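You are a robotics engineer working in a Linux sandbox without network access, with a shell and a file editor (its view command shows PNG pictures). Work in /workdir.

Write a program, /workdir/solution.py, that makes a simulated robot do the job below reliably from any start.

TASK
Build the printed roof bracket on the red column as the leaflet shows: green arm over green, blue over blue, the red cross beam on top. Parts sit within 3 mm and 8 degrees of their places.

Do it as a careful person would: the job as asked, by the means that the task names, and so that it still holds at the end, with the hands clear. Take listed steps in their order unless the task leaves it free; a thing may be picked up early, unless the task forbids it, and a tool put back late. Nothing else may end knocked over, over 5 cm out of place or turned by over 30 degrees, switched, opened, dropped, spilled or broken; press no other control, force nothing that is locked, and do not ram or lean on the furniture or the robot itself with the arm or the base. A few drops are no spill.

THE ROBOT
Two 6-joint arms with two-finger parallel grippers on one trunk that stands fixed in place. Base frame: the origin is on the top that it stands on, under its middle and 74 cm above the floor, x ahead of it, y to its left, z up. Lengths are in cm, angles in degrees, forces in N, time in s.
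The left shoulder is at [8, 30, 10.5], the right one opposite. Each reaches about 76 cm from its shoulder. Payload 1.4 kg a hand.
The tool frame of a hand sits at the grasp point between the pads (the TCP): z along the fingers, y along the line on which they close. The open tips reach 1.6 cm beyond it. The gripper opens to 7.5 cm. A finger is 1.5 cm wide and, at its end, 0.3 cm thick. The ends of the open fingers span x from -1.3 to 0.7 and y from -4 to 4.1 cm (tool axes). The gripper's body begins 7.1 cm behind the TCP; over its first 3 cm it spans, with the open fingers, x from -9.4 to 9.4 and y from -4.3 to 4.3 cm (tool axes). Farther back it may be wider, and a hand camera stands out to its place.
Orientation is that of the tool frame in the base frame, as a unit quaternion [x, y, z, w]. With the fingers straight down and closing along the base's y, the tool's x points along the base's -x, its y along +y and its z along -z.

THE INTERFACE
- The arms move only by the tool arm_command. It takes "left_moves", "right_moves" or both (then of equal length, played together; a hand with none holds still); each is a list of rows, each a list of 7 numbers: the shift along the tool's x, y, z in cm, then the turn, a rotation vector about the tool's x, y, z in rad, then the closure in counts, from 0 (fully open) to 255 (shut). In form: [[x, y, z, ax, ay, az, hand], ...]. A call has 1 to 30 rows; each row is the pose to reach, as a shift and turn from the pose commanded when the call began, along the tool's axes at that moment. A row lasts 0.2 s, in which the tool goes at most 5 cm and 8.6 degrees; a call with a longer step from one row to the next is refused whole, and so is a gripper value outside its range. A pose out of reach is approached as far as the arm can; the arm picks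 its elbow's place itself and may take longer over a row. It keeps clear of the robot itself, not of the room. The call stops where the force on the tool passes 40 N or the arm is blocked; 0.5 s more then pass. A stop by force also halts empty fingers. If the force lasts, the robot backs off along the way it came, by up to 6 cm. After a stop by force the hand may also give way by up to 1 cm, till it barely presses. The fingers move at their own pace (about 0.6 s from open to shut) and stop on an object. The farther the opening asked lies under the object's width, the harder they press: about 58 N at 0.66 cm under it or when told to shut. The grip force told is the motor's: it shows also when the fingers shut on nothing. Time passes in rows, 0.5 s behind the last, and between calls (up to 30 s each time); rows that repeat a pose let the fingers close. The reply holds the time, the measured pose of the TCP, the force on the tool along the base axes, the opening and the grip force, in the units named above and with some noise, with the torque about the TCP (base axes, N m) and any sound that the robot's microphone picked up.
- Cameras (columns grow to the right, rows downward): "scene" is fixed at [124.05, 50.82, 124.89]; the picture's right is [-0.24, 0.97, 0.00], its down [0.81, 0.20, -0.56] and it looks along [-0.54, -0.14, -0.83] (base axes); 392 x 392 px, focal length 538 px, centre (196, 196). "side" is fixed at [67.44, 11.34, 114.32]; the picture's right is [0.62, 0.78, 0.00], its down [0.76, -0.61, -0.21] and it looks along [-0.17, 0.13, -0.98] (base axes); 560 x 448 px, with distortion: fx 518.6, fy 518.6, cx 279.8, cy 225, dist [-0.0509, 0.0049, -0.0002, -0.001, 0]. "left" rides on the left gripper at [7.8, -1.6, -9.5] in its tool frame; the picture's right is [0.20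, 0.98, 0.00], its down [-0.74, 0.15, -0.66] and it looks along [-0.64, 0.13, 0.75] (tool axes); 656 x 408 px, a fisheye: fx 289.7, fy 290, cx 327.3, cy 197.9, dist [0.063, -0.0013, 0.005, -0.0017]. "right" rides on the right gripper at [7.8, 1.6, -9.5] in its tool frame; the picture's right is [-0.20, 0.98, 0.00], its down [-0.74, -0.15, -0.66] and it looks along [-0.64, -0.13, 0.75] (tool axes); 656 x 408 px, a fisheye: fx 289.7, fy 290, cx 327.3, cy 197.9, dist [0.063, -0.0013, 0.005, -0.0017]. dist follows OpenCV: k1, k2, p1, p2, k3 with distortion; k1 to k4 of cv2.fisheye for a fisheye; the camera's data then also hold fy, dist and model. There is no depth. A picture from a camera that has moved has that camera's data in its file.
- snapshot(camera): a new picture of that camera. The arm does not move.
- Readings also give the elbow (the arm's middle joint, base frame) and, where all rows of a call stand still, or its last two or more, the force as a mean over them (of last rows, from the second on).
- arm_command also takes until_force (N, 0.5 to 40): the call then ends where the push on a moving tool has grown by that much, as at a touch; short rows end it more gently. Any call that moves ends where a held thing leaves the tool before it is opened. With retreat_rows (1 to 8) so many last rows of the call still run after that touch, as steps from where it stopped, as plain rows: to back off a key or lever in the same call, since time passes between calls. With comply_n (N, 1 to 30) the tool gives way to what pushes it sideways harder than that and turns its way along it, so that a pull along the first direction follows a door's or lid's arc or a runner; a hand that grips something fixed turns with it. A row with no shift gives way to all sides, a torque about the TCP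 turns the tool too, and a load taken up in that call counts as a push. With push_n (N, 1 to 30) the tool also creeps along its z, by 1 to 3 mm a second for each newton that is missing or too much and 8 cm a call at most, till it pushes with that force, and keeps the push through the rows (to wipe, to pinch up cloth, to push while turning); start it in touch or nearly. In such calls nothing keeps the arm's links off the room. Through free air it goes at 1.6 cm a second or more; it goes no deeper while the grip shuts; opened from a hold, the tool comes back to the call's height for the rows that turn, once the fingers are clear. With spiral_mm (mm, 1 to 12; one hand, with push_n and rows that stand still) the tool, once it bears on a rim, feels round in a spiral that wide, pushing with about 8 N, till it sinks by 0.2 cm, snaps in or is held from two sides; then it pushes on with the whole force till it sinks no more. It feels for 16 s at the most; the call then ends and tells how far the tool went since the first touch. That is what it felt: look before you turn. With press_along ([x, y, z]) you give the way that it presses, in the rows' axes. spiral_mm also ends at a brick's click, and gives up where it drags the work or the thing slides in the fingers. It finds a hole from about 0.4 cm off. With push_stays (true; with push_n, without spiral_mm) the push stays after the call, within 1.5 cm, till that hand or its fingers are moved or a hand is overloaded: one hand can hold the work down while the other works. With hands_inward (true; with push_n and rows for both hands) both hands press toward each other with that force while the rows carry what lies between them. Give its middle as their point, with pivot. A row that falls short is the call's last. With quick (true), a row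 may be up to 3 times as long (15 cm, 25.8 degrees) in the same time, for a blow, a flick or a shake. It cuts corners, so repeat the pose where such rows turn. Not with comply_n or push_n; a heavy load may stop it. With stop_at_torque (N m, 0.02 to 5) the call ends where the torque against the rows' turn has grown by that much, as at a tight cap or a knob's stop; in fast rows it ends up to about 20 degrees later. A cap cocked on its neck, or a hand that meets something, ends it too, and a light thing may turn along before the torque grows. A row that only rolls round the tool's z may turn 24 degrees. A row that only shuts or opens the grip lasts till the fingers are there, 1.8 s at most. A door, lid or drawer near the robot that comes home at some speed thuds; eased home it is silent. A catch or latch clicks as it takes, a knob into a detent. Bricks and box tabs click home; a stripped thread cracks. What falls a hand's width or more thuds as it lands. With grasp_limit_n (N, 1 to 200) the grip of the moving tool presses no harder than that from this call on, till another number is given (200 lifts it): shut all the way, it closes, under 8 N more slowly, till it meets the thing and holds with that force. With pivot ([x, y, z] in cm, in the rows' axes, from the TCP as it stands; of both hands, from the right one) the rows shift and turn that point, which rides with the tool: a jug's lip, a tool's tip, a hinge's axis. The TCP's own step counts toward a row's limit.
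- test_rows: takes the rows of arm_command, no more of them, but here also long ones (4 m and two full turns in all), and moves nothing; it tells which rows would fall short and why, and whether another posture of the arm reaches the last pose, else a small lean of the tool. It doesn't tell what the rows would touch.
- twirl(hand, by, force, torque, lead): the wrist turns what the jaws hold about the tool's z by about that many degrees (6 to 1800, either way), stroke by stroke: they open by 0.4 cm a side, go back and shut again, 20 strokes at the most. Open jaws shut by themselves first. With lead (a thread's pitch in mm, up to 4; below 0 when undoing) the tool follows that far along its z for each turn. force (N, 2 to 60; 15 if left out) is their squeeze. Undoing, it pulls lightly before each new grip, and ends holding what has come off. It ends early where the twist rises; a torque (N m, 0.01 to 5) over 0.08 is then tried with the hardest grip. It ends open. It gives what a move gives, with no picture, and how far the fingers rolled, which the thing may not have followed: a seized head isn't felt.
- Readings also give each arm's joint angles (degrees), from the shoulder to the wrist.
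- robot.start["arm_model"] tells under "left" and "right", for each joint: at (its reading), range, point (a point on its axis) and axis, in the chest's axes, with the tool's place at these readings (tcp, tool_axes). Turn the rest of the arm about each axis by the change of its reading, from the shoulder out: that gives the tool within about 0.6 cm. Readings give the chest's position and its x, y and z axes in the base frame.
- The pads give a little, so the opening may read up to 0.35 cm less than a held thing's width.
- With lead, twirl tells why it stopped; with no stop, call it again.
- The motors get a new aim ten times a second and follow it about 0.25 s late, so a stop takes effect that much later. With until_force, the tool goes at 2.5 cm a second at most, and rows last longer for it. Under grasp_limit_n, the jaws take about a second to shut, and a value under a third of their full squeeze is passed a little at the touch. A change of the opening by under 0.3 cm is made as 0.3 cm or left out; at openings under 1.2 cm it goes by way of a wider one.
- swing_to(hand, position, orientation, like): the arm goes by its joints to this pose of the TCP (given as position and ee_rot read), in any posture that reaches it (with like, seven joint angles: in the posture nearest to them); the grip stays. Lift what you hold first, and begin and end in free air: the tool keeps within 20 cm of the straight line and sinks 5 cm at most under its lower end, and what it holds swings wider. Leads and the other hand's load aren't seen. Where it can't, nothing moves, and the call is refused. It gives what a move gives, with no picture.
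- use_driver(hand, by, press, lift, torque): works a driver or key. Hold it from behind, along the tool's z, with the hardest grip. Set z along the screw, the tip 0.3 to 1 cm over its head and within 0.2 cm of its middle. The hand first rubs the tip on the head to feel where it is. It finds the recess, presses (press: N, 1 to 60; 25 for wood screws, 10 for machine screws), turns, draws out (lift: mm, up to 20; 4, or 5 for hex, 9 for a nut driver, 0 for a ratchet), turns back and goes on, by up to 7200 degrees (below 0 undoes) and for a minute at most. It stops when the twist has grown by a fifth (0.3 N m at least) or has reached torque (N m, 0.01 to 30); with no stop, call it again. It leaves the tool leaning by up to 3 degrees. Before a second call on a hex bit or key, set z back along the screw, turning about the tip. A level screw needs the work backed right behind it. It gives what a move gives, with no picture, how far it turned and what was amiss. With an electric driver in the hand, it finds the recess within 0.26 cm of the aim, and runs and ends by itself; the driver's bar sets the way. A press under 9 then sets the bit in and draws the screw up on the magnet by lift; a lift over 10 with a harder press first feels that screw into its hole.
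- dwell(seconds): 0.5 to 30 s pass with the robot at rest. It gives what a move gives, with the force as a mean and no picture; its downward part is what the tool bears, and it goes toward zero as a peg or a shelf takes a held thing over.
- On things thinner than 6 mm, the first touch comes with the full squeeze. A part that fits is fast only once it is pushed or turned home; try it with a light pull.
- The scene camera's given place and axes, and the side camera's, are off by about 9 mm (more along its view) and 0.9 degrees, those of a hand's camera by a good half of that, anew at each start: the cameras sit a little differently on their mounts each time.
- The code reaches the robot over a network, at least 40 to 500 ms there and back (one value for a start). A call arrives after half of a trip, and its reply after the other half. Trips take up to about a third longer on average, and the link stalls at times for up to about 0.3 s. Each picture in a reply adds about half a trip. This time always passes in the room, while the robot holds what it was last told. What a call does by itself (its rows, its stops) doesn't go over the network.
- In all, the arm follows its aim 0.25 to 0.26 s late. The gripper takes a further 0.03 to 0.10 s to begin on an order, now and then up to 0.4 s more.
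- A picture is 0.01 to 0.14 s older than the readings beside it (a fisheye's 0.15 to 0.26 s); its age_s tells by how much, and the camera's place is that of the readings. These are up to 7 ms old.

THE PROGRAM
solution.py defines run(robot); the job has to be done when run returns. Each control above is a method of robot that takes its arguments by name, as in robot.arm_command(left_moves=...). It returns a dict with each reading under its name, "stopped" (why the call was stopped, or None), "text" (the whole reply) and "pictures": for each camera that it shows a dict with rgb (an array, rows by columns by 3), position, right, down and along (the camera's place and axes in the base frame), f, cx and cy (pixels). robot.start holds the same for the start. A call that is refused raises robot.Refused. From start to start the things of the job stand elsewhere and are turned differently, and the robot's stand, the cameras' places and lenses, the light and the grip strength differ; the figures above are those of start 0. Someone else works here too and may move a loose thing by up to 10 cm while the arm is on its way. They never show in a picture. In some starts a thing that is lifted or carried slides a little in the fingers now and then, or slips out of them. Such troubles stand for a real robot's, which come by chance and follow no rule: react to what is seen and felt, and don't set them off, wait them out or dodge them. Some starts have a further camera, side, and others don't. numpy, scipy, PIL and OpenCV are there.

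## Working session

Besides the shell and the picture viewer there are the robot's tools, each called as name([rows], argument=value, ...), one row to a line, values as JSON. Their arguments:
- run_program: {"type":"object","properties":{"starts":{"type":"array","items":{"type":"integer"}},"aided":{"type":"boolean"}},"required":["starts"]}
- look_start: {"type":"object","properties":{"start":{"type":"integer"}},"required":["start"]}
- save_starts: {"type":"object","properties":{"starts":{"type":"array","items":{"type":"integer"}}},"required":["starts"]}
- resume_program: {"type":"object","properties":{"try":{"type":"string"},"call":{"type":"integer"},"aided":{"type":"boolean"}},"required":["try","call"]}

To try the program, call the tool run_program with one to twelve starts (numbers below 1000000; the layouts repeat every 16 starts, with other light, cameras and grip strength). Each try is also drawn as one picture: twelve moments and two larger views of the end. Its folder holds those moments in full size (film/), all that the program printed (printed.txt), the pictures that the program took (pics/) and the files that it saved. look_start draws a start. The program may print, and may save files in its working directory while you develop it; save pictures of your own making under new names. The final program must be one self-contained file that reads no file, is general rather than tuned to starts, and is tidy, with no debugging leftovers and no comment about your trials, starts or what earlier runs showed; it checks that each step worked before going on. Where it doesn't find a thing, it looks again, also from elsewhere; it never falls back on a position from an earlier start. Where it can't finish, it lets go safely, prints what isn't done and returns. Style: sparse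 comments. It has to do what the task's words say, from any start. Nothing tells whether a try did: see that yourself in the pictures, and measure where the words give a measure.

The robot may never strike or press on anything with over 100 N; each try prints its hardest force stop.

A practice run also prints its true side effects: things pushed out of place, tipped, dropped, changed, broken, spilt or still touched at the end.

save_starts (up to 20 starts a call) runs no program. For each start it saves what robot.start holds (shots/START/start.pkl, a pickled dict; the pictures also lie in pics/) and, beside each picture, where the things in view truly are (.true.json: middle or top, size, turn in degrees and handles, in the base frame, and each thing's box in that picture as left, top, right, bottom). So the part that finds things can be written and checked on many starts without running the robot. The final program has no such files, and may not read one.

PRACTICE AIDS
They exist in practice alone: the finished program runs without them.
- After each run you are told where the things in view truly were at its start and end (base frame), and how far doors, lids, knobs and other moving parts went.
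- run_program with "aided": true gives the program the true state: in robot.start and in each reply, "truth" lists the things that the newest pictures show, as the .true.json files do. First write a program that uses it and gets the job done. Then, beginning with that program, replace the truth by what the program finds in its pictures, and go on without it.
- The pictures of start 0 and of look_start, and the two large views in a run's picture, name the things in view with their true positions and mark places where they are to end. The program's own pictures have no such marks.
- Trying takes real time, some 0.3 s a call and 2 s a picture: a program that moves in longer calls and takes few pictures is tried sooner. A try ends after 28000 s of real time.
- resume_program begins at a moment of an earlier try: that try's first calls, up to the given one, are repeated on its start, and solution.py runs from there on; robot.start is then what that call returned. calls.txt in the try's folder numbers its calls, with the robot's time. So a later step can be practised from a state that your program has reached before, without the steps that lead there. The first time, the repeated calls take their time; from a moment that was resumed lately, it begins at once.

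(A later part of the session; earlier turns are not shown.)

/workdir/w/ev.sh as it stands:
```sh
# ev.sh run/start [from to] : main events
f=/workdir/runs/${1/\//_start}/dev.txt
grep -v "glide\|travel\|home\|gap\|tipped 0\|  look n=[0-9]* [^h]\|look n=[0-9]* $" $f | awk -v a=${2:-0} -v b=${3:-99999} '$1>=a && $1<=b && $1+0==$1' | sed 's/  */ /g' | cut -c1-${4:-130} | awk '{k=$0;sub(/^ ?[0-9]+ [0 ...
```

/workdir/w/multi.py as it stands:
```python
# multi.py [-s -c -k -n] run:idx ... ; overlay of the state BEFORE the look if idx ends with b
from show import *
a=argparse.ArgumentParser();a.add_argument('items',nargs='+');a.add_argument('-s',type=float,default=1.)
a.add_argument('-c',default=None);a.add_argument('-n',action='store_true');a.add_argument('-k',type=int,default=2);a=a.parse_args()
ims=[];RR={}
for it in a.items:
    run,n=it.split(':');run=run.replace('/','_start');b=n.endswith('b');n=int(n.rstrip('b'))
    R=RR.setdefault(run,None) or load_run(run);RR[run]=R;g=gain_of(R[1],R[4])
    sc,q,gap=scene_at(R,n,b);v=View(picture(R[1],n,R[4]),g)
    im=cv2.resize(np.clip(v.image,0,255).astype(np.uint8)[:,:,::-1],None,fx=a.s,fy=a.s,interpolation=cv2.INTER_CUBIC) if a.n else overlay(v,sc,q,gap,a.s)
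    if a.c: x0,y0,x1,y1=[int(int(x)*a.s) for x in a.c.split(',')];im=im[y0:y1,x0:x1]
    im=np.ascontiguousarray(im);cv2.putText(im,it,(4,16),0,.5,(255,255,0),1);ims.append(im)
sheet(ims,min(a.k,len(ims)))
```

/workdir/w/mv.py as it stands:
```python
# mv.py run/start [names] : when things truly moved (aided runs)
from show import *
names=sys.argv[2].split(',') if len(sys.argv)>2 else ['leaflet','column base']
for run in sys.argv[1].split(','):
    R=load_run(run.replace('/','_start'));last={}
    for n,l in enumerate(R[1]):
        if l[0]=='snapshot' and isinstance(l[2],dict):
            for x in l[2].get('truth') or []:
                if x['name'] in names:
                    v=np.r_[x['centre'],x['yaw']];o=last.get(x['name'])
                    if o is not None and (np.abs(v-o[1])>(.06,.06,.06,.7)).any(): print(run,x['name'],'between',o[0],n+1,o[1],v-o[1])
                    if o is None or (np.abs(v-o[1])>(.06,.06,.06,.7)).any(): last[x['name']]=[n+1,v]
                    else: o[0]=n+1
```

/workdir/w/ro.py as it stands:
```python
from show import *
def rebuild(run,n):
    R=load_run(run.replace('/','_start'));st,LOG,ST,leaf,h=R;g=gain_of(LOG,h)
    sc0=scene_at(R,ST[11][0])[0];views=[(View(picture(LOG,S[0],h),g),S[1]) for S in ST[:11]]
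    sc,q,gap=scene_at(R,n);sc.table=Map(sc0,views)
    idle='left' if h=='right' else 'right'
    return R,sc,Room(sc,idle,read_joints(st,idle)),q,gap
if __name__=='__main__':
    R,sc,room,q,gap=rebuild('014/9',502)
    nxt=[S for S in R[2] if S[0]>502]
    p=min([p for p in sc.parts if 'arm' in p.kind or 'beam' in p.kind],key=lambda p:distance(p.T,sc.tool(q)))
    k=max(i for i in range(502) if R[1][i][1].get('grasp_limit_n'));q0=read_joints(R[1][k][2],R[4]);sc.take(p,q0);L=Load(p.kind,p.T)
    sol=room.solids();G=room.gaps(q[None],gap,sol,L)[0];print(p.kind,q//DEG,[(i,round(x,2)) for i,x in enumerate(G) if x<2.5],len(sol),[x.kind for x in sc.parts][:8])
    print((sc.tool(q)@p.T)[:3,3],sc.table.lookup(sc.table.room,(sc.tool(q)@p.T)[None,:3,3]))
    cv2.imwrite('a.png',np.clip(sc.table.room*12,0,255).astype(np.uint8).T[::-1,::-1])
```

```bash
cd /workdir/w && python rel.py 023/34 | tr '|' '\n' | head -20; python multi.py -s 1.6 -c 130,60,530,360 023/34:394 023/34:398 023/34:441 023/34:458
```

```text
023/34 314 C z12.9 [-0.8 0.2 1.6] y0.2 
 318 C z8.7 [-1.2 -0.3 0.8] y0.4 
 394 SG z15.5 [-0.8 -0.1 7.6] y-0.1 
 398 SG z10.6 [-1.2 -0.5 7.3] y0.4 
 410 SG z15.4 [-1.1 -0.8 7.0] y0.7 
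 414 SG z10.6 [-1.8 -0.7 6.7] y0.5 
 424 SG z15.4 [-1.4 -1.2 7.1] y0.6 
 428 SG z10.7 [-1.8 -0.4 7.3] y0.3 
 437 SG z15.3 [-1.8 -1.1 6.6] y0.6 
 441 SG z11.0 [-1.9 -0.6 6.4] y0.3 
 454 SG z15.0 [-0.9 -0.2 1.5] y0.7 
 458 SG z10.8 [-1.6 -1.0 1.2] y0.6 
 488 SB z15.3 [-0.7 0.3 1.6] y0.2 
 492 SB z11.8 [-0.6 0.4 1.2] y-0.6 
 527 B z17.3 [-1.2 1.6 0.6] y0.2 
 531 B z12.5 [-0.9 1.5 0.2] y-0.0 
 559 B z16.8 [-0.5 1.0 1.2] y0.3 
 563 B z12.6 [-0.9 0.9 0.7] y0.0 
 589 B z18.3 [-1.1 1.1 1.2] y0.5 
 593 B z12.5 [-1.5 1.1 0.7] y0.7 
```

View /workdir/w/a.png

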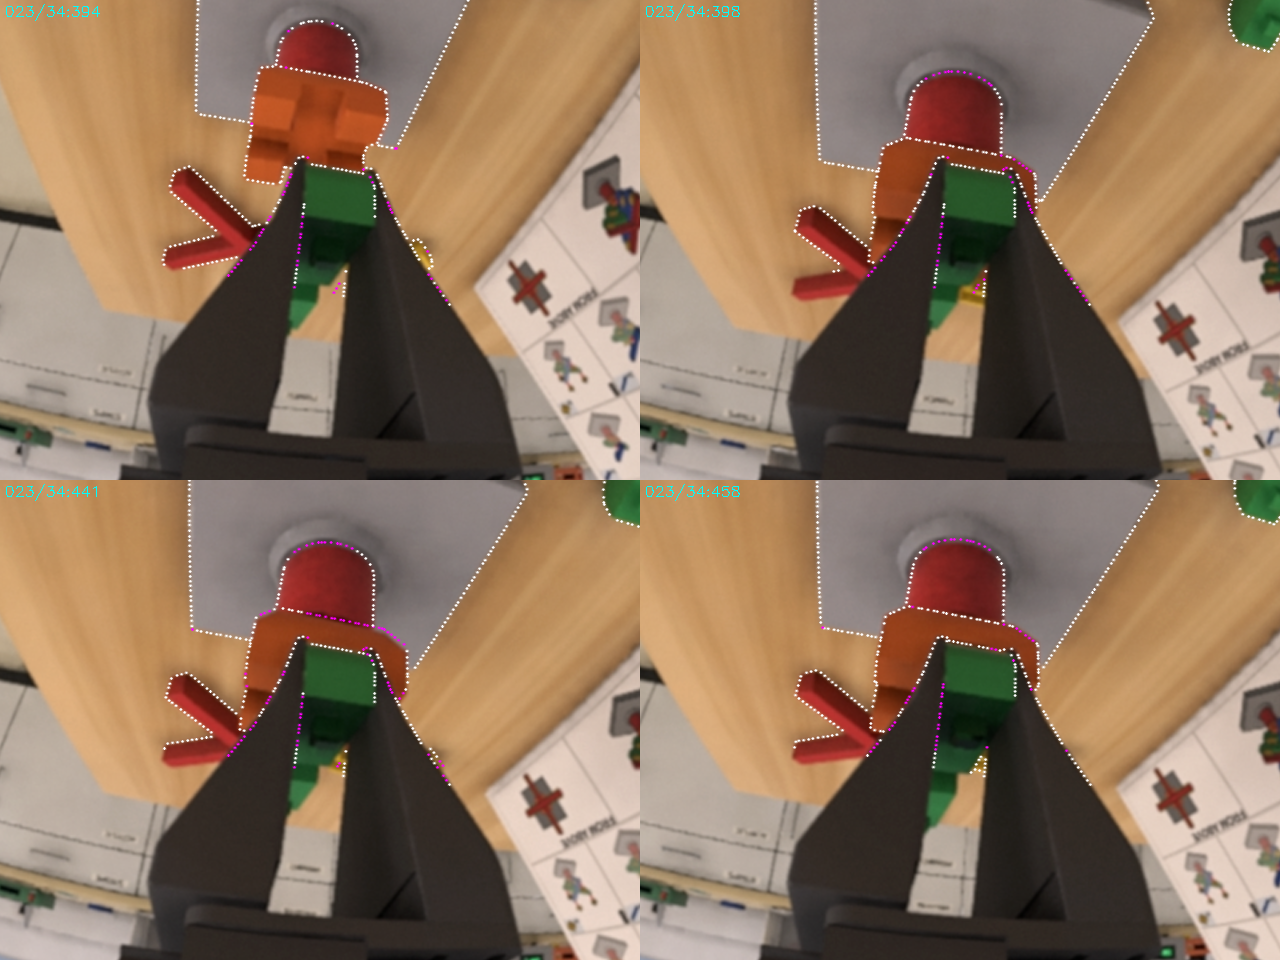

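```bash
cd /workdir && cat s/c_scene.py
```

```text
# ---------------------------------------------------------------- what the robot knows

# Errors of the arm and its camera, estimated together with the poses of the parts.
STAND, OFFSETS, SAG, GRIP, DRIFT, MOUNT, BLUR = (slice(*s) for s in
                                                 ((0, 3), (3, 8), (8, 13), (13, 16), (16, 22), (22, 28), (28, 29)))
DOUBT = np.r_[1., np.array([1.5, 1.5, 2, 2, 3, 3, 3, 1, 1, 1, .7, .5]) * DEG, .25, .15, .25,
              [.1] * 3, [.15 * DEG] * 3, .35, .35, .7, [.35 * DEG] * 3, .2]
ERRORS = len(DOUBT)
Fit = namedtuple('Fit', 'errors poses cov expected matched bare')


def spread(T, shifts, turns):
    """The covariance of a pose whose doubts are given along the outer axes."""
    A = np.kron(np.eye(2), T[:3, :3].T)
    return A @ np.diag(np.r_[shifts, np.multiply(turns, DEG)] ** 2) @ A.T


def lying(T):
    return T, spread(T, (1.5, 1.5, .015), (.12, .12, 12))


def anyhow(T):
    return T, spread(T, (.5, .5, .5), (7, 7, 7))


class Part:
    def __init__(self, kind, T):
        self.kind, self.T, self.shapes = kind, T, SHAPES[kind]
        self.place = None
        self.support = 0
        self.lead = 0

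    def centre(self):
        return apply(self.T, self.shapes[0].centre[None])[0]

    def upright(self):
        return self.T[2, 2] > .99


def symmetries(kind):
    turns = QUARTER[::4 // FOLDS[kind]]
    return turns + [S @ shift(z=2) @ DOWN for S in turns] if kind == 'cross beam' else turns


def nearest_twin(kind, T, near):
    return max((T @ S for S in symmetries(kind)), key=lambda A: (A[:3, :3] * near[:3, :3]).sum())


def misfit(kind, T, goal):
    error = log(inv(goal) @ nearest_twin(kind, T, goal))
    return norm(error[:3]), norm(error[3:])


class Scene:
    """A Kalman filter over the arm's errors and the parts' poses, fed with outlines in the hand's pictures."""

    def __init__(self, hand, mount):
        self.hand, self.mount = hand, mount
        self.errors, self.cov = np.zeros(ERRORS), np.diag(DOUBT ** 2)
        self.parts, self.held = [], None
        self.leaflet, self.table = None, None
        self.dropped, self.last_seen = set(), {}
        self.last_q = None

    def stand(self, errors):
        foot = shift(*FOOT[self.hand][:2])
        return foot @ exp(np.r_[0, 0, errors[STAND], 0]) @ inv(foot)

    def bend(self, q, errors):
        return np.concatenate([0 * q[..., :1], errors[OFFSETS] + errors[SAG] * gravity_load(self.hand, q)], -1)

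    def links(self, q, errors=None):
        errors = self.errors if errors is None else errors
        frames = [self.stand(errors) @ T for T in links(self.hand, q + self.bend(q, errors))]
        return frames[:3] + [frames[3] @ shift(*errors[GRIP]) @ exp(errors[DRIFT])]

    def tool(self, q, errors=None):
        return self.links(q, errors)[3]

    def camera_mount(self, errors=None):
        return self.mount @ exp((self.errors if errors is None else errors)[MOUNT])

    def camera(self, q):
        return self.tool(q) @ self.camera_mount()

    def joints_for(self, T):
        """The readings at which the tool truly is at T, and how far they stay from the arm's limits."""
        errors = self.errors
        bent, excess = joints_for(self.hand, inv(self.stand(errors)) @ T @ inv(shift(*errors[GRIP]) @ exp(errors[DRIFT])))
        q = bent - self.bend(bent - self.bend(bent, errors), errors)
        slack = np.minimum(q - LOWEST, HIGHEST - q).min(-1)
        return q, np.minimum(np.minimum(slack, q[..., 2] - STRAIGHT - 3 * DEG), np.where(excess < 0, np.inf, -1))

    def sensitivity(self, q, errors):
        back = inv(self.tool(q, errors))
        return np.array([log(back @ self.tool(q, errors + 1e-5 * e)) for e in np.eye(ERRORS)]).T / 1e-5

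    def uncertainty(self, q):
        J = self.sensitivity(q, self.errors)[:3]
        return np.sqrt(np.trace(J @ self.cov[:ERRORS, :ERRORS] @ J.T))

    def of_kind(self, kind):
        return [p for p in self.parts if p.kind == kind]

    def loose(self):
        return [p for p in self.parts if p.place is None and p.kind != 'base' and p is not self.held]

    def slot(self, part):
        first = ERRORS + 6 * self.parts.index(part)
        return slice(first, first + 6)

    def reset(self, part, T, cov):
        if part not in self.parts:
            self.parts.append(part)
            self.cov = np.pad(self.cov, (0, 6))
        s = self.slot(part)
        self.cov[s], self.cov[:, s] = 0, 0
        part.T, self.cov[s, s] = T, cov

    def loosen(self, part, shifts, turns):
        s = self.slot(part)
        self.cov[s, s] += spread(part.T, shifts, turns)

    def tie(self, part, anchor, relative, shifts, turns):
        """Takes in that the part sits on the anchor as it should, within the given play."""
        H = np.zeros((6, len(self.cov)))
        H[:, self.slot(part)], H[:, self.slot(anchor)] = np.eye(6), -adjoint(inv(relative))
        gain = self.cov @ H.T @ inv(H @ self.cov @ H.T + spread(np.eye(4), shifts, turns))
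        x = -gain @ log(inv(anchor.T @ relative) @ part.T)
        self.errors, self.cov = self.errors + x[:ERRORS], self.cov - gain @ H @ self.cov
        self.cov = (self.cov + self.cov.T) / 2
        for p in self.parts:
            p.T = p.T @ exp(x[self.slot(p)])

    def fixed(self, part):
        """Whether the part is in the hand or in the bracket, and so can't just have been moved away."""
        return part is self.held or part.place is not None or (
            part.kind == 'base' and any(p.place is not None for p in self.parts))

    def missing(self):
        return [kind for kind in SHAPES if len(self.of_kind(kind)) < COUNT[kind]]

    def forget(self, part, hint=True):
        if hint:
            self.last_seen[part.kind] = part.T[:3, 3]
        self.cov = np.delete(np.delete(self.cov, self.slot(part), 0), self.slot(part), 1)
        self.parts.remove(part)
        if part is self.held:
            self.held = None

    def take(self, part, q):
        """The fingers centre the part and square it up."""
        T = inv(self.tool(q)) @ part.T
        axis = T[:3, np.abs(T[1, :3]).argmax()]
        skew = np.cross(axis * np.sign(axis[1]), (0, 1, 0))
        T = exp(np.r_[0, 0, 0, skew]) @ T
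        peg = np.sign(inv(T)[0, 3]) * (part.shapes[0].high[0] - PEG_INSET)
        T[1, 3] -= T[1] @ ((peg, 0, 1.2, 1) if 'arm' in part.kind else (0, 0, 0, 1))
        more = 1 + 10 * norm(skew)
        self.reset(part, T, spread(T, (.1 * more, .03 * more, .1 * more), (.6 + 40 * abs(skew[0]), 1.5 * more, .6)))
        self.held, part.place = part, None

    def wander(self, q):
        """The arm's remaining error is much the same in like postures, and new in others."""
        keep = 0. if self.last_q is None else np.exp(-norm(q - self.last_q) / (40 * DEG))
        self.errors[DRIFT] *= keep
        self.cov[DRIFT] *= keep
        self.cov[:, DRIFT] *= keep
        self.cov[DRIFT, DRIFT] += np.diag((1.03 - keep ** 2) * DOUBT[DRIFT] ** 2)
        self.last_q = q

    def bodies(self, q, gap, errors=None, poses=None):
        """All that the camera may see, in its frame."""
        from_tool = inv(self.camera_mount(errors))
        from_table = from_tool @ inv(self.tool(q, errors))
        bodies = [Body(shape, (from_tool if p is self.held else from_table) @ (poses[p] if poses else p.T), p)
                  for p in self.parts for shape in p.shapes]
        bodies += [Body(shape, from_tool @ shift(y=side * gap / 2), 'finger') for side, shape in FINGERS.items()]
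        bodies.append(Body(PALM, from_tool, None))
        return bodies if self.leaflet is None else bodies + [Body(LEAFLET, from_table @ self.leaflet, None)]

    def fit(self, view, q, gap, fresh, skip, earlier=None):
        """Fits the picture. Parts in `fresh` start from a pose and covariance of their own."""
        cov, means = self.cov.copy(), {p: p.T for p in self.parts}
        for part, (T, own) in fresh.items():
            s = self.slot(part)
            cov[s], cov[:, s] = 0, 0
            means[part], cov[s, s] = T, own
        prior, x, doubt = inv(cov), np.zeros(len(cov)), cov
        if earlier:
            x[:ERRORS] = earlier.errors - self.errors
            doubt = cov.copy()
            doubt[:ERRORS], doubt[:, :ERRORS] = 0, 0
            doubt[:ERRORS, :ERRORS] = earlier.cov[:ERRORS, :ERRORS] + cov[:ERRORS, :ERRORS] / 25
            for part in set(earlier.poses).intersection(self.parts).difference(fresh):
                x[self.slot(part)] = log(inv(means[part]) @ earlier.poses[part])
        arm = np.zeros((6, len(x)))
        arm[:, :ERRORS] = adjoint(inv(self.camera_mount())) @ self.sensitivity(q, self.errors + x[:ERRORS])
        needed, widest = {}, np.inf
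        for limit in (40, 20, 10, 5, 2.5, 2, 1.5):
            if limit > 2 * widest:
                continue
            errors = self.errors + x[:ERRORS]
            poses = {p: means[p] @ exp(x[self.slot(p)]) for p in self.parts}
            bodies = self.bodies(q, gap, errors, poses)
            which = [i for i, b in enumerate(bodies) if b.part is not None and b.part not in skip]
            edges, colours = view.outline(bodies, which) if which else (None, [])
            if not len(colours):
                return Fit(errors, poses, cov, {}, {}, {})
            P = edges.rays * edges.depths[:, None]
            pull = edges.normals * (view.f / edges.depths)[:, None]
            J, reach, weight = np.zeros((len(P), len(x))), np.zeros(len(P)), np.zeros(len(P))
            for i in np.unique(edges.body):
                part, mine = bodies[i].part, edges.body == i
                moves = np.zeros_like(arm) if part == 'finger' or part is self.held else -arm
                moves[:, MOUNT] -= np.eye(6)
                if part != 'finger':
                    moves[:, self.slot(part)] = adjoint(bodies[i].T)
                rows = np.c_[pull[mine], np.cross(P[mine], pull[mine])]
                J[mine] = rows @ moves
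                if i not in needed:
                    variance = ((rows @ (moves @ doubt @ moves.T)) * rows).sum(1).max()
                    needed[i] = np.clip(3 * np.sqrt(variance), 2.5, 14 if part in fresh and part is not self.held else 40)
                reach[mine] = min(limit, needed[i])
                weight[mine] = min(1, 40 / mine.sum())
            widest = max(needed.values())
            J[:, BLUR] = 1
            if reach.max() > 4:
                offset, found = view.rough_border(edges, colours, reach)
            else:
                offset, found = view.fine_border(edges, colours, reach.max())
            miss = errors[BLUR] - offset - J @ x
            for _ in range(5):
                trust = found * weight / (1 + ((miss + J @ x) / np.maximum(.5, .3 * reach)) ** 2) / (reach / 3) ** 2
                trust[1:] *= .4 * ~found[0]
                information = prior + J.T @ (J * trust.sum(0)[:, None])
                x = -np.linalg.solve(information, J.T @ (trust * miss).sum(0))
        good = (found & (np.abs(miss + J @ x) < 1)).any(0)
        wood = view.across(view.labels, edges, -np.maximum(3, .6 * view.f / edges.depths)[:, None])[:, 0] == WOOD
        owners = [bodies[i].part for i in edges.body]
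        counts = [{p: int(sum(f for o, f in zip(owners, flags) if o is p)) for p in set(owners)}
                  for flags in (np.ones(len(P)), good, wood)]
        return Fit(self.errors + x[:ERRORS], {p: means[p] @ exp(x[self.slot(p)]) for p in self.parts},
                   inv(information), *counts)

    def observe(self, view, q, gap, fresh=None, fingers=False, search=True):
        """Takes in a picture; returns for each part the share and number of its edge samples that fit."""
        self.wander(q)
        fresh, skip = dict(fresh or {}), set() if fingers else {'finger'}
        fit = self.fit(view, q, gap, fresh, skip)
        fit = self.follow_strays(view, q, gap, fit, fresh, skip)
        for _ in range(2 if search else 0):
            new = self.find_new(view, q, gap, fit, skip)
            if not new:
                break
            fresh.update({p: lying(p.T) for p in new})
            fit = self.fit(view, q, gap, fresh, skip, fit)
            fit = self.weigh_rivals(view, q, gap, fit, fresh, skip)
            wrong = [p for p in new if share(fit, p) < .55 or fit.expected.get(p, 0) < 15]
            fresh.update({p: lying(fit.poses[p]) for p in new})
            outdated = [p for p in self.parts if p not in new and not self.fixed(p) and any(
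                n.kind == p.kind and (distance(fit.poses[n], fit.poses[p]) < 2 or (COUNT[p.kind] == 1 and p in skip))
                for n in new if n not in wrong)]
            for part in wrong + outdated:
                self.forget(part, hint=False)
                fresh.pop(part, None)
            fit = self.fit(view, q, gap, fresh, skip, fit)
            if len(wrong) == len(new):
                break
        fit = self.weigh_rivals(view, q, gap, fit, fresh, skip)
        self.errors, self.cov = fit.errors, fit.cov
        for part in self.parts:
            part.T = fit.poses[part]
            part.support += fit.matched.get(part, 0)
        return {p: (0. if p in skip else share(fit, p), fit.expected.get(p, 99 * (p in skip))) for p in self.parts}

    def follow_strays(self, view, q, gap, fit, fresh, skip):
        """Parts that don't fit may have shifted a little; else they are left out, or are gone."""
        strays = [p for p in self.parts if fit.expected.get(p, 0) >= 15 and share(fit, p) < .45]
        if all(p.place is None for p in strays):
            strays = [p for p in strays if p.kind != 'base' or not self.fixed(p)]
        if not strays:
            return fit
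        trial = {p: self.slid(p.T) if p is self.held else lying(p.T) if p.upright() and p.T[2, 3] < .3 else anyhow(p.T)
                 for p in strays}
        other = self.fit(view, q, gap, {**fresh, **trial}, skip, fit)
        for part in strays:
            if share(other, part) > max(.6, share(fit, part) + .25) and other.expected[part] >= 25:
                fresh[part] = other.poses[part], trial[part][1]
            elif fit.bare[part] > .65 * fit.expected[part] and not self.fixed(part):
                self.forget(part)
                fresh.pop(part, None)
            elif share(fit, part) < .33:
                skip.add(part)
        return self.fit(view, q, gap, fresh, skip, fit)

    @staticmethod
    def slid(T):
        return T, spread(T, (.6, .06, .6), (2, 10, 2))

    def find_new(self, view, q, gap, fit, skip):
        camera = self.tool(q, fit.errors) @ self.camera_mount(fit.errors)
        foot = FOOT[self.hand][:2]
        bodies = [b for b in self.bodies(q, gap, fit.errors, fit.poses)
                  if b.part not in skip or b.part == 'finger' or self.fixed(b.part)]

        def in_reach(p):
            return norm(p[:2] - foot) < 86 and p[0] > -12

        top = TopView(view, camera, bodies, camera[:2, 3], min(70, 3 * camera[2, 3] + 10))
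        new = [Part(kind, T) for kind, T in top.find(in_reach)
               if kind not in self.dropped and sum(map(self.fixed, self.of_kind(kind))) < COUNT[kind]]
        for part in new:
            self.reset(part, *lying(part.T))
        return new

    def weigh_rivals(self, view, q, gap, fit, fresh, skip):
        """A block looks much the same after a quarter turn; the most telling picture so far decides."""
        trial = {p: lying(fit.poses[p] @ QUARTER[1]) for p in self.loose()
                 if p.kind == 'block' and p.lead < 25 and fit.expected.get(p, 0) >= 15}
        other = self.fit(view, q, gap, {**fresh, **trial}, skip, fit) if trial else fit
        turned = {}
        for part in trial:
            now, then = merit(fit, part), merit(other, part)
            if abs(then - now) > part.lead and max(now, then) > 0:
                part.lead = abs(then - now)
                if then > now:
                    turned[part] = lying(other.poses[part])
        fresh.update(turned)
        return self.fit(view, q, gap, fresh, skip, fit) if turned else fit

    def adopt(self, kind, poses, looks):
        """Takes in a part at that one of the poses whose outline suits the pictures best, if any does."""
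        part, distinct, results = Part(kind, np.eye(4)), [], []
        for T in poses:
            if all(misfit(kind, T, other)[1] > 15 * DEG for other in distinct):
                distinct.append(T)
        others = set(self.parts) | {'finger'}
        self.reset(part, *anyhow(part.T))
        for T in distinct[:8]:
            own, fits = spread(T, (.15, .15, .15), (5, 5, 5)), []
            for look in looks * 2:
                fits.append(self.fit(*look, {part: (T, own + spread(T, (.07, .07, .07), (1, 1, 1)))}, others))
                T, own = fits[-1].poses[part], fits[-1].cov[self.slot(part), self.slot(part)]
            fits = fits[len(looks):]
            results.append((sum(merit(f, part) for f in fits), np.mean([share(f, part) for f in fits]), T))
        _, fitting, T = max(results, key=lambda result: result[0], default=(0, 0, None))
        if fitting < .55:
            self.forget(part, hint=False)
            return False
        part.T = T = nearest_twin(kind, T, np.eye(4))
        self.reset(part, *(lying(levelled(T)) if part.upright() and T[2, 3] < .3 else anyhow(T)))
        for look in looks:
            self.observe(*look, search=False)
        return True


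class Map:
    """The table top and the leaflet, from pictures taken all round."""
    CELL, HALF = .5, 170

    def __init__(self, scene, views):
        self.centre = FOOT[scene.hand][:2] + (15, 0)
        self.views = [(view, inv(scene.camera(q))) for view, q in views]
        wood = self.votes(0, lambda v: np.where(v.labels == WOOD, 1., -.6 * np.isin(v.labels, (GREY, OTHER))))
        top = wood > .1
        for part in scene.parts:
            corners = self.cells(apply(part.T, part.shapes[0].corners))
            top |= grow(cv2.fillConvexPoly(np.zeros(top.shape, np.uint8), cv2.convexHull(corners), 1), 6)
        inner = ~grow(grow(~grow(top, 2), 2), 4)
        _, index, stats, _ = cv2.connectedComponentsWithStats(inner.astype(np.uint8))
        homes = [index[y, x] for p in scene.parts for x, y in self.cells(p.T[None, :3, 3]) if index[y, x]]
        self.room = cv2.distanceTransform(np.isin(index, homes).astype(np.uint8), cv2.DIST_L2, 5) * self.CELL

    def cells(self, points):
        return np.clip(np.round((points[..., :2] - self.centre) / self.CELL) + self.HALF, 0, 2 * self.HALF).astype(np.int32)

    def lookup(self, layer, points):
        cells = self.cells(points)
        return layer[cells[..., 1], cells[..., 0]]

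    def votes(self, z, opinion):
        points, total, count = grid(self.centre, self.HALF, z, self.CELL), 0, 1
        for view, to_camera in self.views:
            P = apply(to_camera, points)
            seen = (view.sample(view.valid, P) > 0) & (view.sample(view.labels, P) != DARK)
            total, count = total + seen * view.sample(opinion(view).astype(np.float32), P), count + seen
        return total / count

    def find_leaflet(self):
        def paper(view):
            return np.where(view.white, 1., -1.5 * (view.labels == WOOD))

        along = np.r_[-20.5, np.arange(-18, 19, 4), 20.5, -21.5, 21.5, -24, 24]
        weights = np.r_[2, np.ones(10), 2, -2, -2, -1, -1]
        rows = [(apply(LEAFLET_LEAN, box(along, [0], [s])), weights) for s in (.8, 7, 14, 21, 28)]
        rows += [(box(along[:12], [y], [0]), -np.ones(12)) for y in (-.6, -2)]
        layers = [self.votes(points[0, 2], paper) for points, _ in rows]
        top = (self.room > 0).astype(np.uint8)
        outline = cv2.fillConvexPoly(top, cv2.convexHull(cv2.findNonZero(top)), 1)
        best, score = shift(*self.centre), 0
        for span, step, sweep, angle in ((66, 2, 180, 6), (2.5, .5, 6, 1.5), (.6, .2, 1.5, .5)):
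            moves, score = np.arange(-span, span + .01, step), -np.inf
            offsets = box(moves, moves, [0])[:, None]
            for T in best @ turn(Z, np.arange(-sweep, sweep + .01, angle) * DEG):
                total = sum(self.lookup(layer, apply(T, points) + offsets) @ w for layer, (points, w) in zip(layers, rows))
                total *= self.lookup(outline, apply(T, box((-15, 15), (0, 14), [0])) + offsets).min(1)
                if total.max() > score:
                    score, best = total.max(), shift(*offsets[total.argmax(), 0]) @ T
        return best, score


def share(fit, part):
    return fit.matched.get(part, 0) / max(1, fit.expected.get(part, 0))


def merit(fit, part):
    return 2 * fit.matched.get(part, 0) - fit.expected.get(part, 0)
```

```bash
cd /workdir && sed -n 1,175p s/b_vision.py
```

```text
# ---------------------------------------------------------------- pictures

WOOD_COLOUR = np.array([185, 140, 92], np.float32)
TINTS = np.array([[0, 0, 0], [.68, .17, .15], [.62, .26, .12], [.5, .41, .09], [.2, .56, .24], [.16, .28, .56],
                  [.36, .33, .31], [.36, .33, .31]], np.float32)
TINT_RANGE = np.array([0, .27, .2, .12, .27, .27, .09, 1])
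CELL = .25
Body = namedtuple('Body', 'shape T part')
Edges = namedtuple('Edges', 'body rays normals depths')


def hsv(image):
    return cv2.split(cv2.cvtColor(image.astype(np.float32) / 255, cv2.COLOR_RGB2HSV))


def white_balance(picture):
    h, s, v = hsv(picture['rgb'])
    wood = (h > 20) & (h < 45) & (s > .33) & (s < .72) & (v > .3)
    return (WOOD_COLOUR / np.median(picture['rgb'][wood], 0) if wood.mean() > .02 else np.ones(3)).astype(np.float32)


def camera_pose(picture):
    axes = np.array([picture['right'], picture['down'], picture['along']]).T
    return pose(Rotation.from_matrix(axes).as_matrix(), picture['position'])


class View:
    """One picture. Points and rays are given in the camera's frame."""

    def __init__(self, picture, gain):
        self.lens, self.f = picture, picture['f']
        self.image = picture['rgb'].astype(np.float32) * gain
        h, s, v = hsv(cv2.GaussianBlur(self.image, (0, 0), .7))
        self.labels = np.zeros(h.shape, np.uint8)
        self.labels[s < .3] = GREY
        self.labels[(h > 24) & (h < 36) & (s >= .33)] = WOOD
        self.labels[(v < .4) & (s < .45)] = DARK
        for colour, low, high, vivid in ((RED, -14, 11, .5), (ORANGE, 11, 23, .64), (YELLOW, 34.5, 55, .62),
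                                         (YELLOW, 39, 55, .45), (GREEN, 65, 150, .3), (BLUE, 214, 260, .28)):
            self.labels[((h - low) % 360 < high - low) & (s > vivid) & (v > .08)] = colour
        self.white = (s < .22) & (v > .55)
        black = cv2.morphologyEx((picture['rgb'].max(2) < 9).astype(np.uint8), cv2.MORPH_OPEN, np.ones((5, 5)))
        self.valid = cv2.erode(1 - black, np.ones((7, 7)), borderValue=0)

    def project(self, P):
        lens, k = self.lens, self.lens.get('dist')
        if lens.get('model') == 'fisheye':
            r = np.hypot(P[..., 0], P[..., 1]) + 1e-9
            angle = np.minimum(np.arctan2(r, P[..., 2]), 1.5)
            scale = angle * np.polyval([k[3], k[2], k[1], k[0], 1], angle ** 2) / r
        else:
            scale = 1 / np.maximum(P[..., 2], 1e-3)
            if k is not None:
                scale = scale * (1 + k[0] * np.minimum((P[..., 0] ** 2 + P[..., 1] ** 2) * scale ** 2, 2))
        return np.stack([self.f * scale * P[..., 0] + lens['cx'],
                         lens.get('fy', self.f) * scale * P[..., 1] + lens['cy']], -1).astype(np.float32)

    def rays(self):
        """The line of sight of each pixel."""
        lens, angles = self.lens, np.linspace(0, 1.5, 300)
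        rows, columns = np.indices(self.labels.shape)
        offsets = np.stack([columns - lens['cx'], (rows - lens['cy']) * self.f / lens.get('fy', self.f)], -1)
        radii = self.project(np.c_[np.sin(angles), 0 * angles, np.cos(angles)])[:, 0] - lens['cx']
        angle = np.interp(norm(offsets, axis=2, keepdims=True), radii, angles)
        return np.concatenate([np.sin(angle) * unit(offsets), np.cos(angle)], 2)

    def sample(self, layer, P, smooth=False):
        uv = self.project(P if P.ndim == 3 else P[:, None])
        values = cv2.remap(layer, uv, None, cv2.INTER_LINEAR if smooth else cv2.INTER_NEAREST)
        return values if P.ndim == 3 else values[:, 0]

    def across(self, layer, edges, pixels, smooth=False):
        steps = np.atleast_2d(pixels)[..., None] / self.f
        return self.sample(layer, edges.rays[:, None] + steps * edges.normals[:, None], smooth)

    def contour(self, body):
        shape, T = body.shape, body.T
        sight = shape.points - inv(T)[:3, 3]
        rim = np.flatnonzero((sight * shape.faces1).sum(1) * (sight * shape.faces2).sum(1) < 0)
        P = apply(T, shape.points[rim])
        rays, depths = unit(P), norm(P, axis=1)
        normals = np.cross(shape.tangents[rim] @ T[:3, :3].T, rays)
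        length = norm(normals, axis=1) * shape.step * self.f / depths
        outward = (shape.faces1[rim] + shape.faces2[rim]) @ T[:3, :3].T
        normals = unit(normals) * np.sign((normals * outward).sum(1))[:, None]
        keep = np.diff(np.floor(np.cumsum(np.minimum(1, length / 3))), prepend=0) > 0
        keep &= self.sample(self.valid, P) > 0
        return rays[keep], normals[keep], depths[keep]

    def outline(self, bodies, which):
        """Where the given bodies should show a clear border against something of another colour."""
        found = [(np.full(len(c[0]), i),) + c for i in which for c in [self.contour(bodies[i])]]
        edges = Edges(*map(np.concatenate, zip(*found)))
        rays = edges.rays[:, None] + np.array([-3, -.5, .5, 3])[:, None] / self.f * edges.normals[:, None]
        depth, hit = (a.reshape(-1, 4) for a in trace(bodies, unit(rays).reshape(-1, 3)))
        colours = np.array([b.shape.colour for b in bodies] + [WOOD])
        seen, own = colours[hit], colours[edges.body]
        clear = ((hit[:, 1] == edges.body) & (seen[:, 0] == own) & (seen[:, 2] != own) & (seen[:, 3] == seen[:, 2])
                 & (depth[:, 2] > edges.depths - .05) & (depth[:, 3] > edges.depths - .3))
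        return Edges(*(a[clear] for a in edges)), own[clear]

    def rough_border(self, edges, colours, reach):
        """Pixels from each edge sample to the nearest end of its colour."""
        steps = np.arange(-reach.max() - 4, reach.max() + 4.1)
        inside = self.across(self.labels, edges, steps) == colours[:, None]
        total = np.cumsum(np.c_[np.zeros(len(inside)), inside], 1)
        at = np.arange(4, len(steps) - 4)
        drop = (2 * total[:, at] - total[:, at - 3] - total[:, at + 3]) / 3
        offset = steps[at] - .5
        best = (drop - .25 * np.abs(offset) / reach[:, None] - 9 * (np.abs(offset) > reach[:, None])).argmax(1)
        return offset[None, best], drop[None, np.arange(len(best)), best] > .6

    def fine_border(self, edges, colours, reach):
        """The same to a fraction of a pixel: once by tint alone, which ignores shading, and once by any contrast."""
        steps = np.arange(-reach - 3, reach + 3.1, .5)
        rgb = self.across(self.image, edges, steps, True)
        finger, each, at = colours == DARK, np.arange(len(colours)), np.arange(6, len(steps) - 6)
        tint = (rgb + 2) / (rgb.sum(2, keepdims=True) + 6) - TINTS[colours][:, None]
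        glare = (TINTS[GREY] - TINTS[colours])[:, None]
        paling = np.clip((tint * unit(glare)).sum(2, keepdims=True), 0, norm(glare, axis=2, keepdims=True))
        bright = np.log(rgb + 5)

        def rise(values):
            return (values[:, at + 2] + values[:, at + 3] - values[:, at - 2] - values[:, at - 3]) / 2

        by_tint = np.where(finger[:, None], .1 * rise(bright.max(2)), rise(norm(tint, axis=2)))
        by_contrast = .15 * norm(rise(bright), axis=2) * ~finger[:, None]
        results = []
        for strength, strange, shading in ((by_tint, tint, ~finger), (by_contrast, tint - paling * unit(glare), 0 * each)):
            best = at[(strength * (1 - .3 * (steps[at] / (reach + .5)) ** 2)).argmax(1)]
            offset, sharp = self.refine(edges, steps[best], shading)
            fitting = norm(strange[each, best - 5], axis=1) < TINT_RANGE[colours]
            results.append((offset, sharp & fitting & (strength[each, best - 6] > .035)))
        return map(np.array, zip(*results))

    def refine(self, edges, start, shading):
        """Where the border lies when the light on both sides of it is mixed linearly."""
        offset = start
        for _ in range(3):
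            light = 255 * (self.across(self.image, edges, offset[:, None] + np.arange(-2.5, 2.6, .5), True) / 255) ** 2.2
            inner = light[:, :2].mean(1)
            change = light[:, -2:].mean(1) - inner
            shade = unit(inner + 1e-3) * shading[:, None]
            axis = unit(change - .9 * shade * (change * shade).sum(1, keepdims=True))
            contrast = (change * axis).sum(1) + 1e-6
            share = ((light[:, 2:-2] - inner[:, None]) * axis[:, None]).sum(2) / contrast[:, None]
            offset = offset + np.clip((.5 - share).sum(1) / 2, -1, 1)
        return offset, (contrast > 4) & (np.abs(offset - start) < 1.5)


def trace(bodies, rays):
    depth, hit = np.full(len(rays), np.inf), np.full(len(rays), -1)
    for i, body in enumerate(bodies):
        d = body.shape.cast(inv(body.T)[:3, 3], rays @ body.T[:3, :3])
        nearer = d < depth
        depth[nearer], hit[nearer] = d[nearer], i
    return depth, hit


def grid(centre, half, z, cell=CELL):
    steps = np.arange(-half, half + 1) * cell
    return np.stack(np.broadcast_arrays(centre[0] + steps, centre[1] + steps[:, None], z), -1)


def grow(mask, cells):
    return cv2.dilate(mask.astype(np.uint8), cv2.getStructuringElement(cv2.MORPH_ELLIPSE, (2 * cells + 1,) * 2)) > 0


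class TopView:
    """A picture laid out on a level plane, in which upright parts are found by their outlines."""

    def __init__(self, view, camera, bodies, centre, reach):
        self.eye = camera[:3, 3]
        self.points = grid(centre, int(reach / CELL), 1.)
        self.local = apply(inv(camera), self.points)
```

```bash
cd /workdir/w && bash ev.sh 023/40 0 330 | grep -v "held 0.9\|held 1.0" | head -70; python mv.py 023/40; cat near.py
```

```text
 30 70.7 PICK 0.8 block [64.07 23.76 -0.02] grasp [0. 0.74 1.96] lean 37 [-8. 50. 61. 29. 9. 14.]
 42 96.6 PUT [25.46 17.43 0. ] tilt 0
 51 113.9 PICK 0.8 cross beam [61.48 50.26 -0.01] grasp [-3.78 0. 1.76] lean 45 [13. 42. 78. 17. 23. 26.]
 67 147.6 PUT [56.34 45.03 0. ] tilt 0
 76 165.6 PICK cross beam [58.15 45.15 -0. ] grasp [-8.28 0. 1.76] lean 45 [ 18. 20. 115. -2. -6. -5.]
 89 205.4 SWEEP arc -0 slope 10 block [73.69 36.45 -0.01] r 68.0 [-8.73 -6.69 0. ] [ 3. 59. 42. 39. 29. 21.]
 97 231.2 look n=15 held 0.88/201 [-0.7 0.4 -0.4 0.1 4.0 0.2] B:0.50/36 B:0.69/26 P:0.00/99 B:0.55/33
 97 231.2 SWEPT False None [64.99 29.8 -0.01] r 59.0
 97 231.2 SWEEP arc 0 slope 10 block [73.83 36.58 -0. ] r 68.1 [-11.59 -3.11 0. ] [-3. 62. 40. 26. 6. 20.]
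 105 256.9 look n=15 held 0.88/206 [-0.7 0.5 -0.5 0.0 4.0 0.2] P:0.00/99 B:0.62/32
 105 256.9 SWEPT True (0.625, 32) [62.86 33.56 -0. ] r 57.0
 105 256.9 PUT [55.01 43.44 0. ] tilt 0
 107 265.6 look n=15 held 0.80/204 [-0.3 0.5 -0.4 0.0 4.0 0.2] P:0.00/99
 114 278.1 PICK 0.8 block [62.45 33.53 0.01] grasp [0. 0.7 2.06] lean 30 [ 2. 53. 53. 42. 6. 12.]
 121 295.2 SETBACK the block does not show where it was
 122 298.4 SEARCH ['block']
 133 319.6 ADOPT False block [52.5 30.35 1.35] up [-0. -0. 1.]
 191 507.2 SETBACK left hand out of reach, approached as far as the arm can
 191 507.2 SEARCH ['block']
 193 511.4 SETBACK left hand out of reach, approached as far as the arm can
 193 511.4 SEARCH ['block']
 205 543.6 ADOPT True block [62.43 33.57 1.04] up [ 0. -0. 1.]
 205 543.6 PICK 1.334070751110265 block [62.43 33.57 -0.01] grasp [ 0.31 -0.26 2.99] lean -7 [ 9. 54. 52. 54. -7. 96.]
 220 589.7 PUT [36.33 32.95 0. ] tilt 0
 230 612.3 PICK cap [17.11 0.77 -0. ] grasp [ 2.17 -0. 2.27] lean 15 [-66. 13. 112. 55. -16. -99.]
 241 637.1 PUT [52.49 30.28 7.24] tilt 0
 258 670.0 WIGGLE cap [1.7 -0.7 4.8 0.0 0.0 0.0]
 258 670.0 SETBACK the cap does not go in
 259 672.4 PUT [52.38 30.29 7.24] tilt 0
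 282 702.9 PLACED 0 cap [-1.5 -0.1 0.2 0.1 -0.5 0.6] goal [-0.0 -0.0 0.0 -0.0 0.0 -0.0] (0.9917355371900827, 121)
 282 702.9 PICK 0.8 cross beam [56.26 46.01 0.04] grasp [0. 3.78 1.76] lean 45 [ 22. 27. 103. 4. -16. -15.]
 286 714.0 SETBACK the cross beam does not show where it was
 286 714.0 PICK 0.8 cross beam [59.08 42.71 0. ] grasp [-3.64 0. 2.04] lean 23 [13. 46. 62. 46. 0. 1.]
 291 731.7 SETBACK the cross beam does not show where it was
 292 735.2 SEARCH ['cross beam']
 303 756.5 ADOPT True cross beam [55.26 44.54 2.37] up [ 0.07 -0.14 0.99]
 303 756.5 PICK 0.8 cross beam [55.32 44.4 1.38] grasp [0. 4.6 2.65] lean -14 [ 12. 52. 53. 64. 13. -106.]
 319 797.6 PUT [20.61 0.71 0. ] tilt 0
 329 825.6 EXPECT cross beam True (1.0, 174) [-0.17 0.03 1. ]
 329 825.6 PICK short green arm [29.05 -8.06 0.01] grasp [ 5.57 -0. 2.12] lean 15 [-59. 25. 96. 41. -2. 0.]
023/40 column base between 30 34 [45.3 28.1  4.1 40. ] [  8.3   2.7   0.  -18. ]
023/40 column base between 91 97 [53.6 30.8  4.1 22. ] [-0.6 -0.6  0.   0. ]
023/40 column base between 114 117 [53.  30.2  4.1 22. ] [ 0.  -0.1  0.   0. ]
# near.py run/start from to [leaflet|base] : closest model balls along the commanded rows
from ro import *
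def path(R,a,b):
    st,LOG,ST,leaf,h=R;out=[]
    for n in range(a,b):
        name,kw,r=LOG[n]
        if name!='arm_command' or not isinstance(r,dict): continue
        rows=np.array(kw[h+'_moves']);E=exp(rows[:,:6]);T=read_pose(r,h)@inv(E[-1])@E
        out+=[(n+1,q,r[h+'_finger_gap']) for q in joints_for(h,T)[0]]
    return out
def closest(sc,room,P,solids):
    res=[]
    for n,q,gap in P:
        fr=sc.links(q)
        for k,(F,B) in enumerate(zip(fr,LINK_BALLS[:3]+[room.hand_balls])):
            W=apply(F,B[:,:3])
            for s in solids:
                d=s.shape.distance(apply(inv(s.T),W))-B[:,3];i=d.argmin()
                res.append((d[i],n,k,B[i],q//DEG,apply(inv(s.T),W[i:i+1])[0],s.T,F))
    return sorted(res,key=lambda r:r[0])
if __name__=='__main__':
  for it in sys.argv[1:]:
    run,a,b,what=it.split(':');a,b=int(a),int(b)
    R,sc,room,q,gap=rebuild(run,a)
    tr=[x for l in R[1][:a] if l[0]=='snapshot' for x in l[2].get('truth') or [] if x['name']==('leaflet' if what=='l' else 'column base')][-1]
    solids=[Solid(LEAFLET,sc.leaflet)] if what=='l' else solids_of('base',sc.of_kind('base')[0].T)
    print(it,'believed',apply(solids[0].T,np.array([[0,6.85*(what=='l'),0]]))[0],'%.1f'%(heading(solids[0].T)/DEG),'true',tr['centre'],tr['yaw'])
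    seen=set()
    for r in closest(sc,room,path(R,a,b),solids):
        if r[2] not in seen and r[0]<6: seen.add(r[2]);print('   %.1f call %d link %d'%r[:3],*r[3:6])
```

```bash
cd /workdir/w && python near.py 023/40:89:97:b 023/40:97:105:b 023/40:114:121:b 023/40:282:291:b; awk '($1>=89 && $1<=122) || ($1>=282 && $1<=292)' ../runs/023_start40/dev.txt | cut -c1-150; python multi.py -s 1 023/40:91 023/40:107 023/40:117 023/40:121 023/40:286 023/40:291
```

```text
023/40:89:97:b believed [44.75 28.3   0.09] 40.2 true [53.6, 30.8, 4.1] 22.0
   -1.4 call 95 link 3 [  8.4  -1.7 -10.3   1.9] [-5. 37. 87. 22. 36. 29.] [-0.99 -4.81  2.75]
023/40:97:105:b believed [44.76 28.33  0.09] 40.2 true [53.0, 30.2, 4.1] 22.0
   0.7 call 103 link 3 [  8.4  -1.7 -10.3   1.9] [-8. 30. 97.  2.  9. 23.] [-4.55 -7.99  4.63]
023/40:114:121:b believed [44.75 28.34  0.09] 40.2 true [53.0, 30.2, 4.1] 22.0
   1.0 call 120 link 3 [  8.4  -1.7 -10.3   1.9] [ 2. 52. 54. 42.  6. 11.] [ 3.87 -3.29  7.1 ]
023/40:282:291:b believed [52.5  30.26  0.03] 21.8 true [53.0, 30.1, 4.1] 22.0
  89  205.4   gap 1.76
  89  205.4 SWEEP arc -0 slope 10 block [73.69 36.45 -0.01] r 68.0 [-8.73 -6.69  0.  ] [ 3. 59. 42. 39. 29. 21.]
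  90  212.3     travel 3 free 1.0 [-0.11 -0.06  0.94  0.48 -0.5   0.33]
  91  212.3   look n=15 held 0.92/208 [0.2 0.4 -0.2 0.1 0.4 0.1]
  92  214.9     glide [-2.9 -4.3 17.5 -0.8 -0.5 -0.9]
  93  216.9     glide [-1.5 -4.9 28.9 -0.6 -0.9 -1.3]
  94  223.1     glide [22.9 16.3 2.1 1.3 -5.3 2.4]
  96  231.2     travel 2 free 1.0 [-0.13  0.42  0.64  0.52  0.57  0.  ]
  97  231.2   look n=15 held 0.88/201 [-0.7 0.4 -0.4 0.1 4.0 0.2] B:0.50/36 B:0.69/26 P:0.00/99 B:0.55/33
  97  231.2 SWEPT False None [64.99 29.8  -0.01] r 59.0
  97  231.2 SWEEP arc 0 slope 10 block [73.83 36.58 -0.  ] r 68.1 [-11.59  -3.11   0.  ] [-3. 62. 40. 26.  6. 20.]
  98  240.3     travel 2 free 1.5 [-0.13 -0.27  1.66  0.85  0.35  0.05]
  99  240.3   look n=15 held 0.95/205 [-0.7 0.5 -0.5 0.1 4.0 0.2]
 100  242.8     glide [-5.2 -0.4 -14.1 0.3 2.1 0.1]
 101  244.8     glide [-3.0 -2.3 -3.2 -0.1 0.9 -0.3]
 102  251.5     glide [-1.2 -0.3 -0.9 -0.4 0.5 -0.2]
 104  256.9     travel 1 free 1.4 [0.04 0.67 0.53 0.91 0.81 0.03]
 105  256.9   look n=15 held 0.88/206 [-0.7 0.5 -0.5 0.0 4.0 0.2] P:0.00/99 B:0.62/32
 105  256.9 SWEPT True (0.625, 32) [62.86 33.56 -0.  ] r 57.0
 105  256.9 PUT [55.01 43.44  0.  ] tilt 0
 106  265.6     travel 2 free 2.1 [ 0.19 -0.26  0.6  -0.28 -1.34 -0.48]
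 107  265.6   look n=15 held 0.80/204 [-0.3 0.5 -0.4 0.0 4.0 0.2] P:0.00/99
 108  269.3     glide [2.6 5.9 18.0 1.3 -1.7 0.2]
 109  270.9     glide [3.4 7.2 20.5 1.9 -1.9 0.0]
 110  272.3     glide [3.4 6.5 22.8 1.7 -1.9 0.1]
 111  273.7     glide [3.1 6.3 25.1 1.5 -2.0 0.1]
 114  278.1   look n=15  CB:0.00/99 P:0.00/99 B:0.00/99
 114  278.1 PICK 0.8 block [62.45 33.53  0.01] grasp [0.   0.7  2.06] lean 30 [ 2. 53. 53. 42.  6. 12.]
 115  287.6     travel 2 free 0.9 [-0.04 -0.09 -0.27  0.05 -0.04 -0.08]
 117  288.8   look n=15  CB:0.52/247
 118  291.4     glide [-0.5 -0.6 -3.3 -0.1 0.5 0.1]
 118  291.4     home 0.89 [-0.5 -0.6 -3.3 -0.1 0.5 0.1]
 119  293.4     glide [-0.3 -0.5 -2.1 -0.1 0.4 0.2]
 120  295.2     glide [-1.6 -1.0 0.3 -0.1 0.3 -0.3]
 121  295.2   look n=15  CB:0.00/99 B:0.00/99
 121  295.2 SETBACK the block does not show where it was
 122  298.4 SEARCH ['block']
 282  702.9   look n=15  CB:0.70/165
 282  702.9 PLACED 0 cap [-1.5 -0.1 0.2 0.1 -0.5 0.6] goal [-0.0 -0.0 0.0 -0.0 0.0 -0.0] (0.9917355371900827, 121)
 282  702.9 PICK 0.8 cross beam [56.26 46.01  0.04] grasp [0.   3.78 1.76] lean 45 [ 22.  27. 103.   4. -16. -15.]
 284  713.1     travel 2 free 1.3 [-0.2  -0.3  -0.    0.24  0.38  0.21]
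 286  714.0   look n=15  C0:0.63/63 P:0.36/77 CB:0.41/217
 286  714.0 SETBACK the cross beam does not show where it was
 286  714.0 PICK 0.8 cross beam [59.08 42.71  0.  ] grasp [-3.64  0.    2.04] lean 23 [13. 46. 62. 46.  0.  1.]
 289  730.7     travel 3 free 0.7 [-0.25 -0.05 -0.27  0.21  0.29 -0.08]
 291  731.7   look n=15  P:0.59/93 CB:0.00/99
 291  731.7 SETBACK the cross beam does not show where it was
 292  735.2 SEARCH ['cross beam']
```

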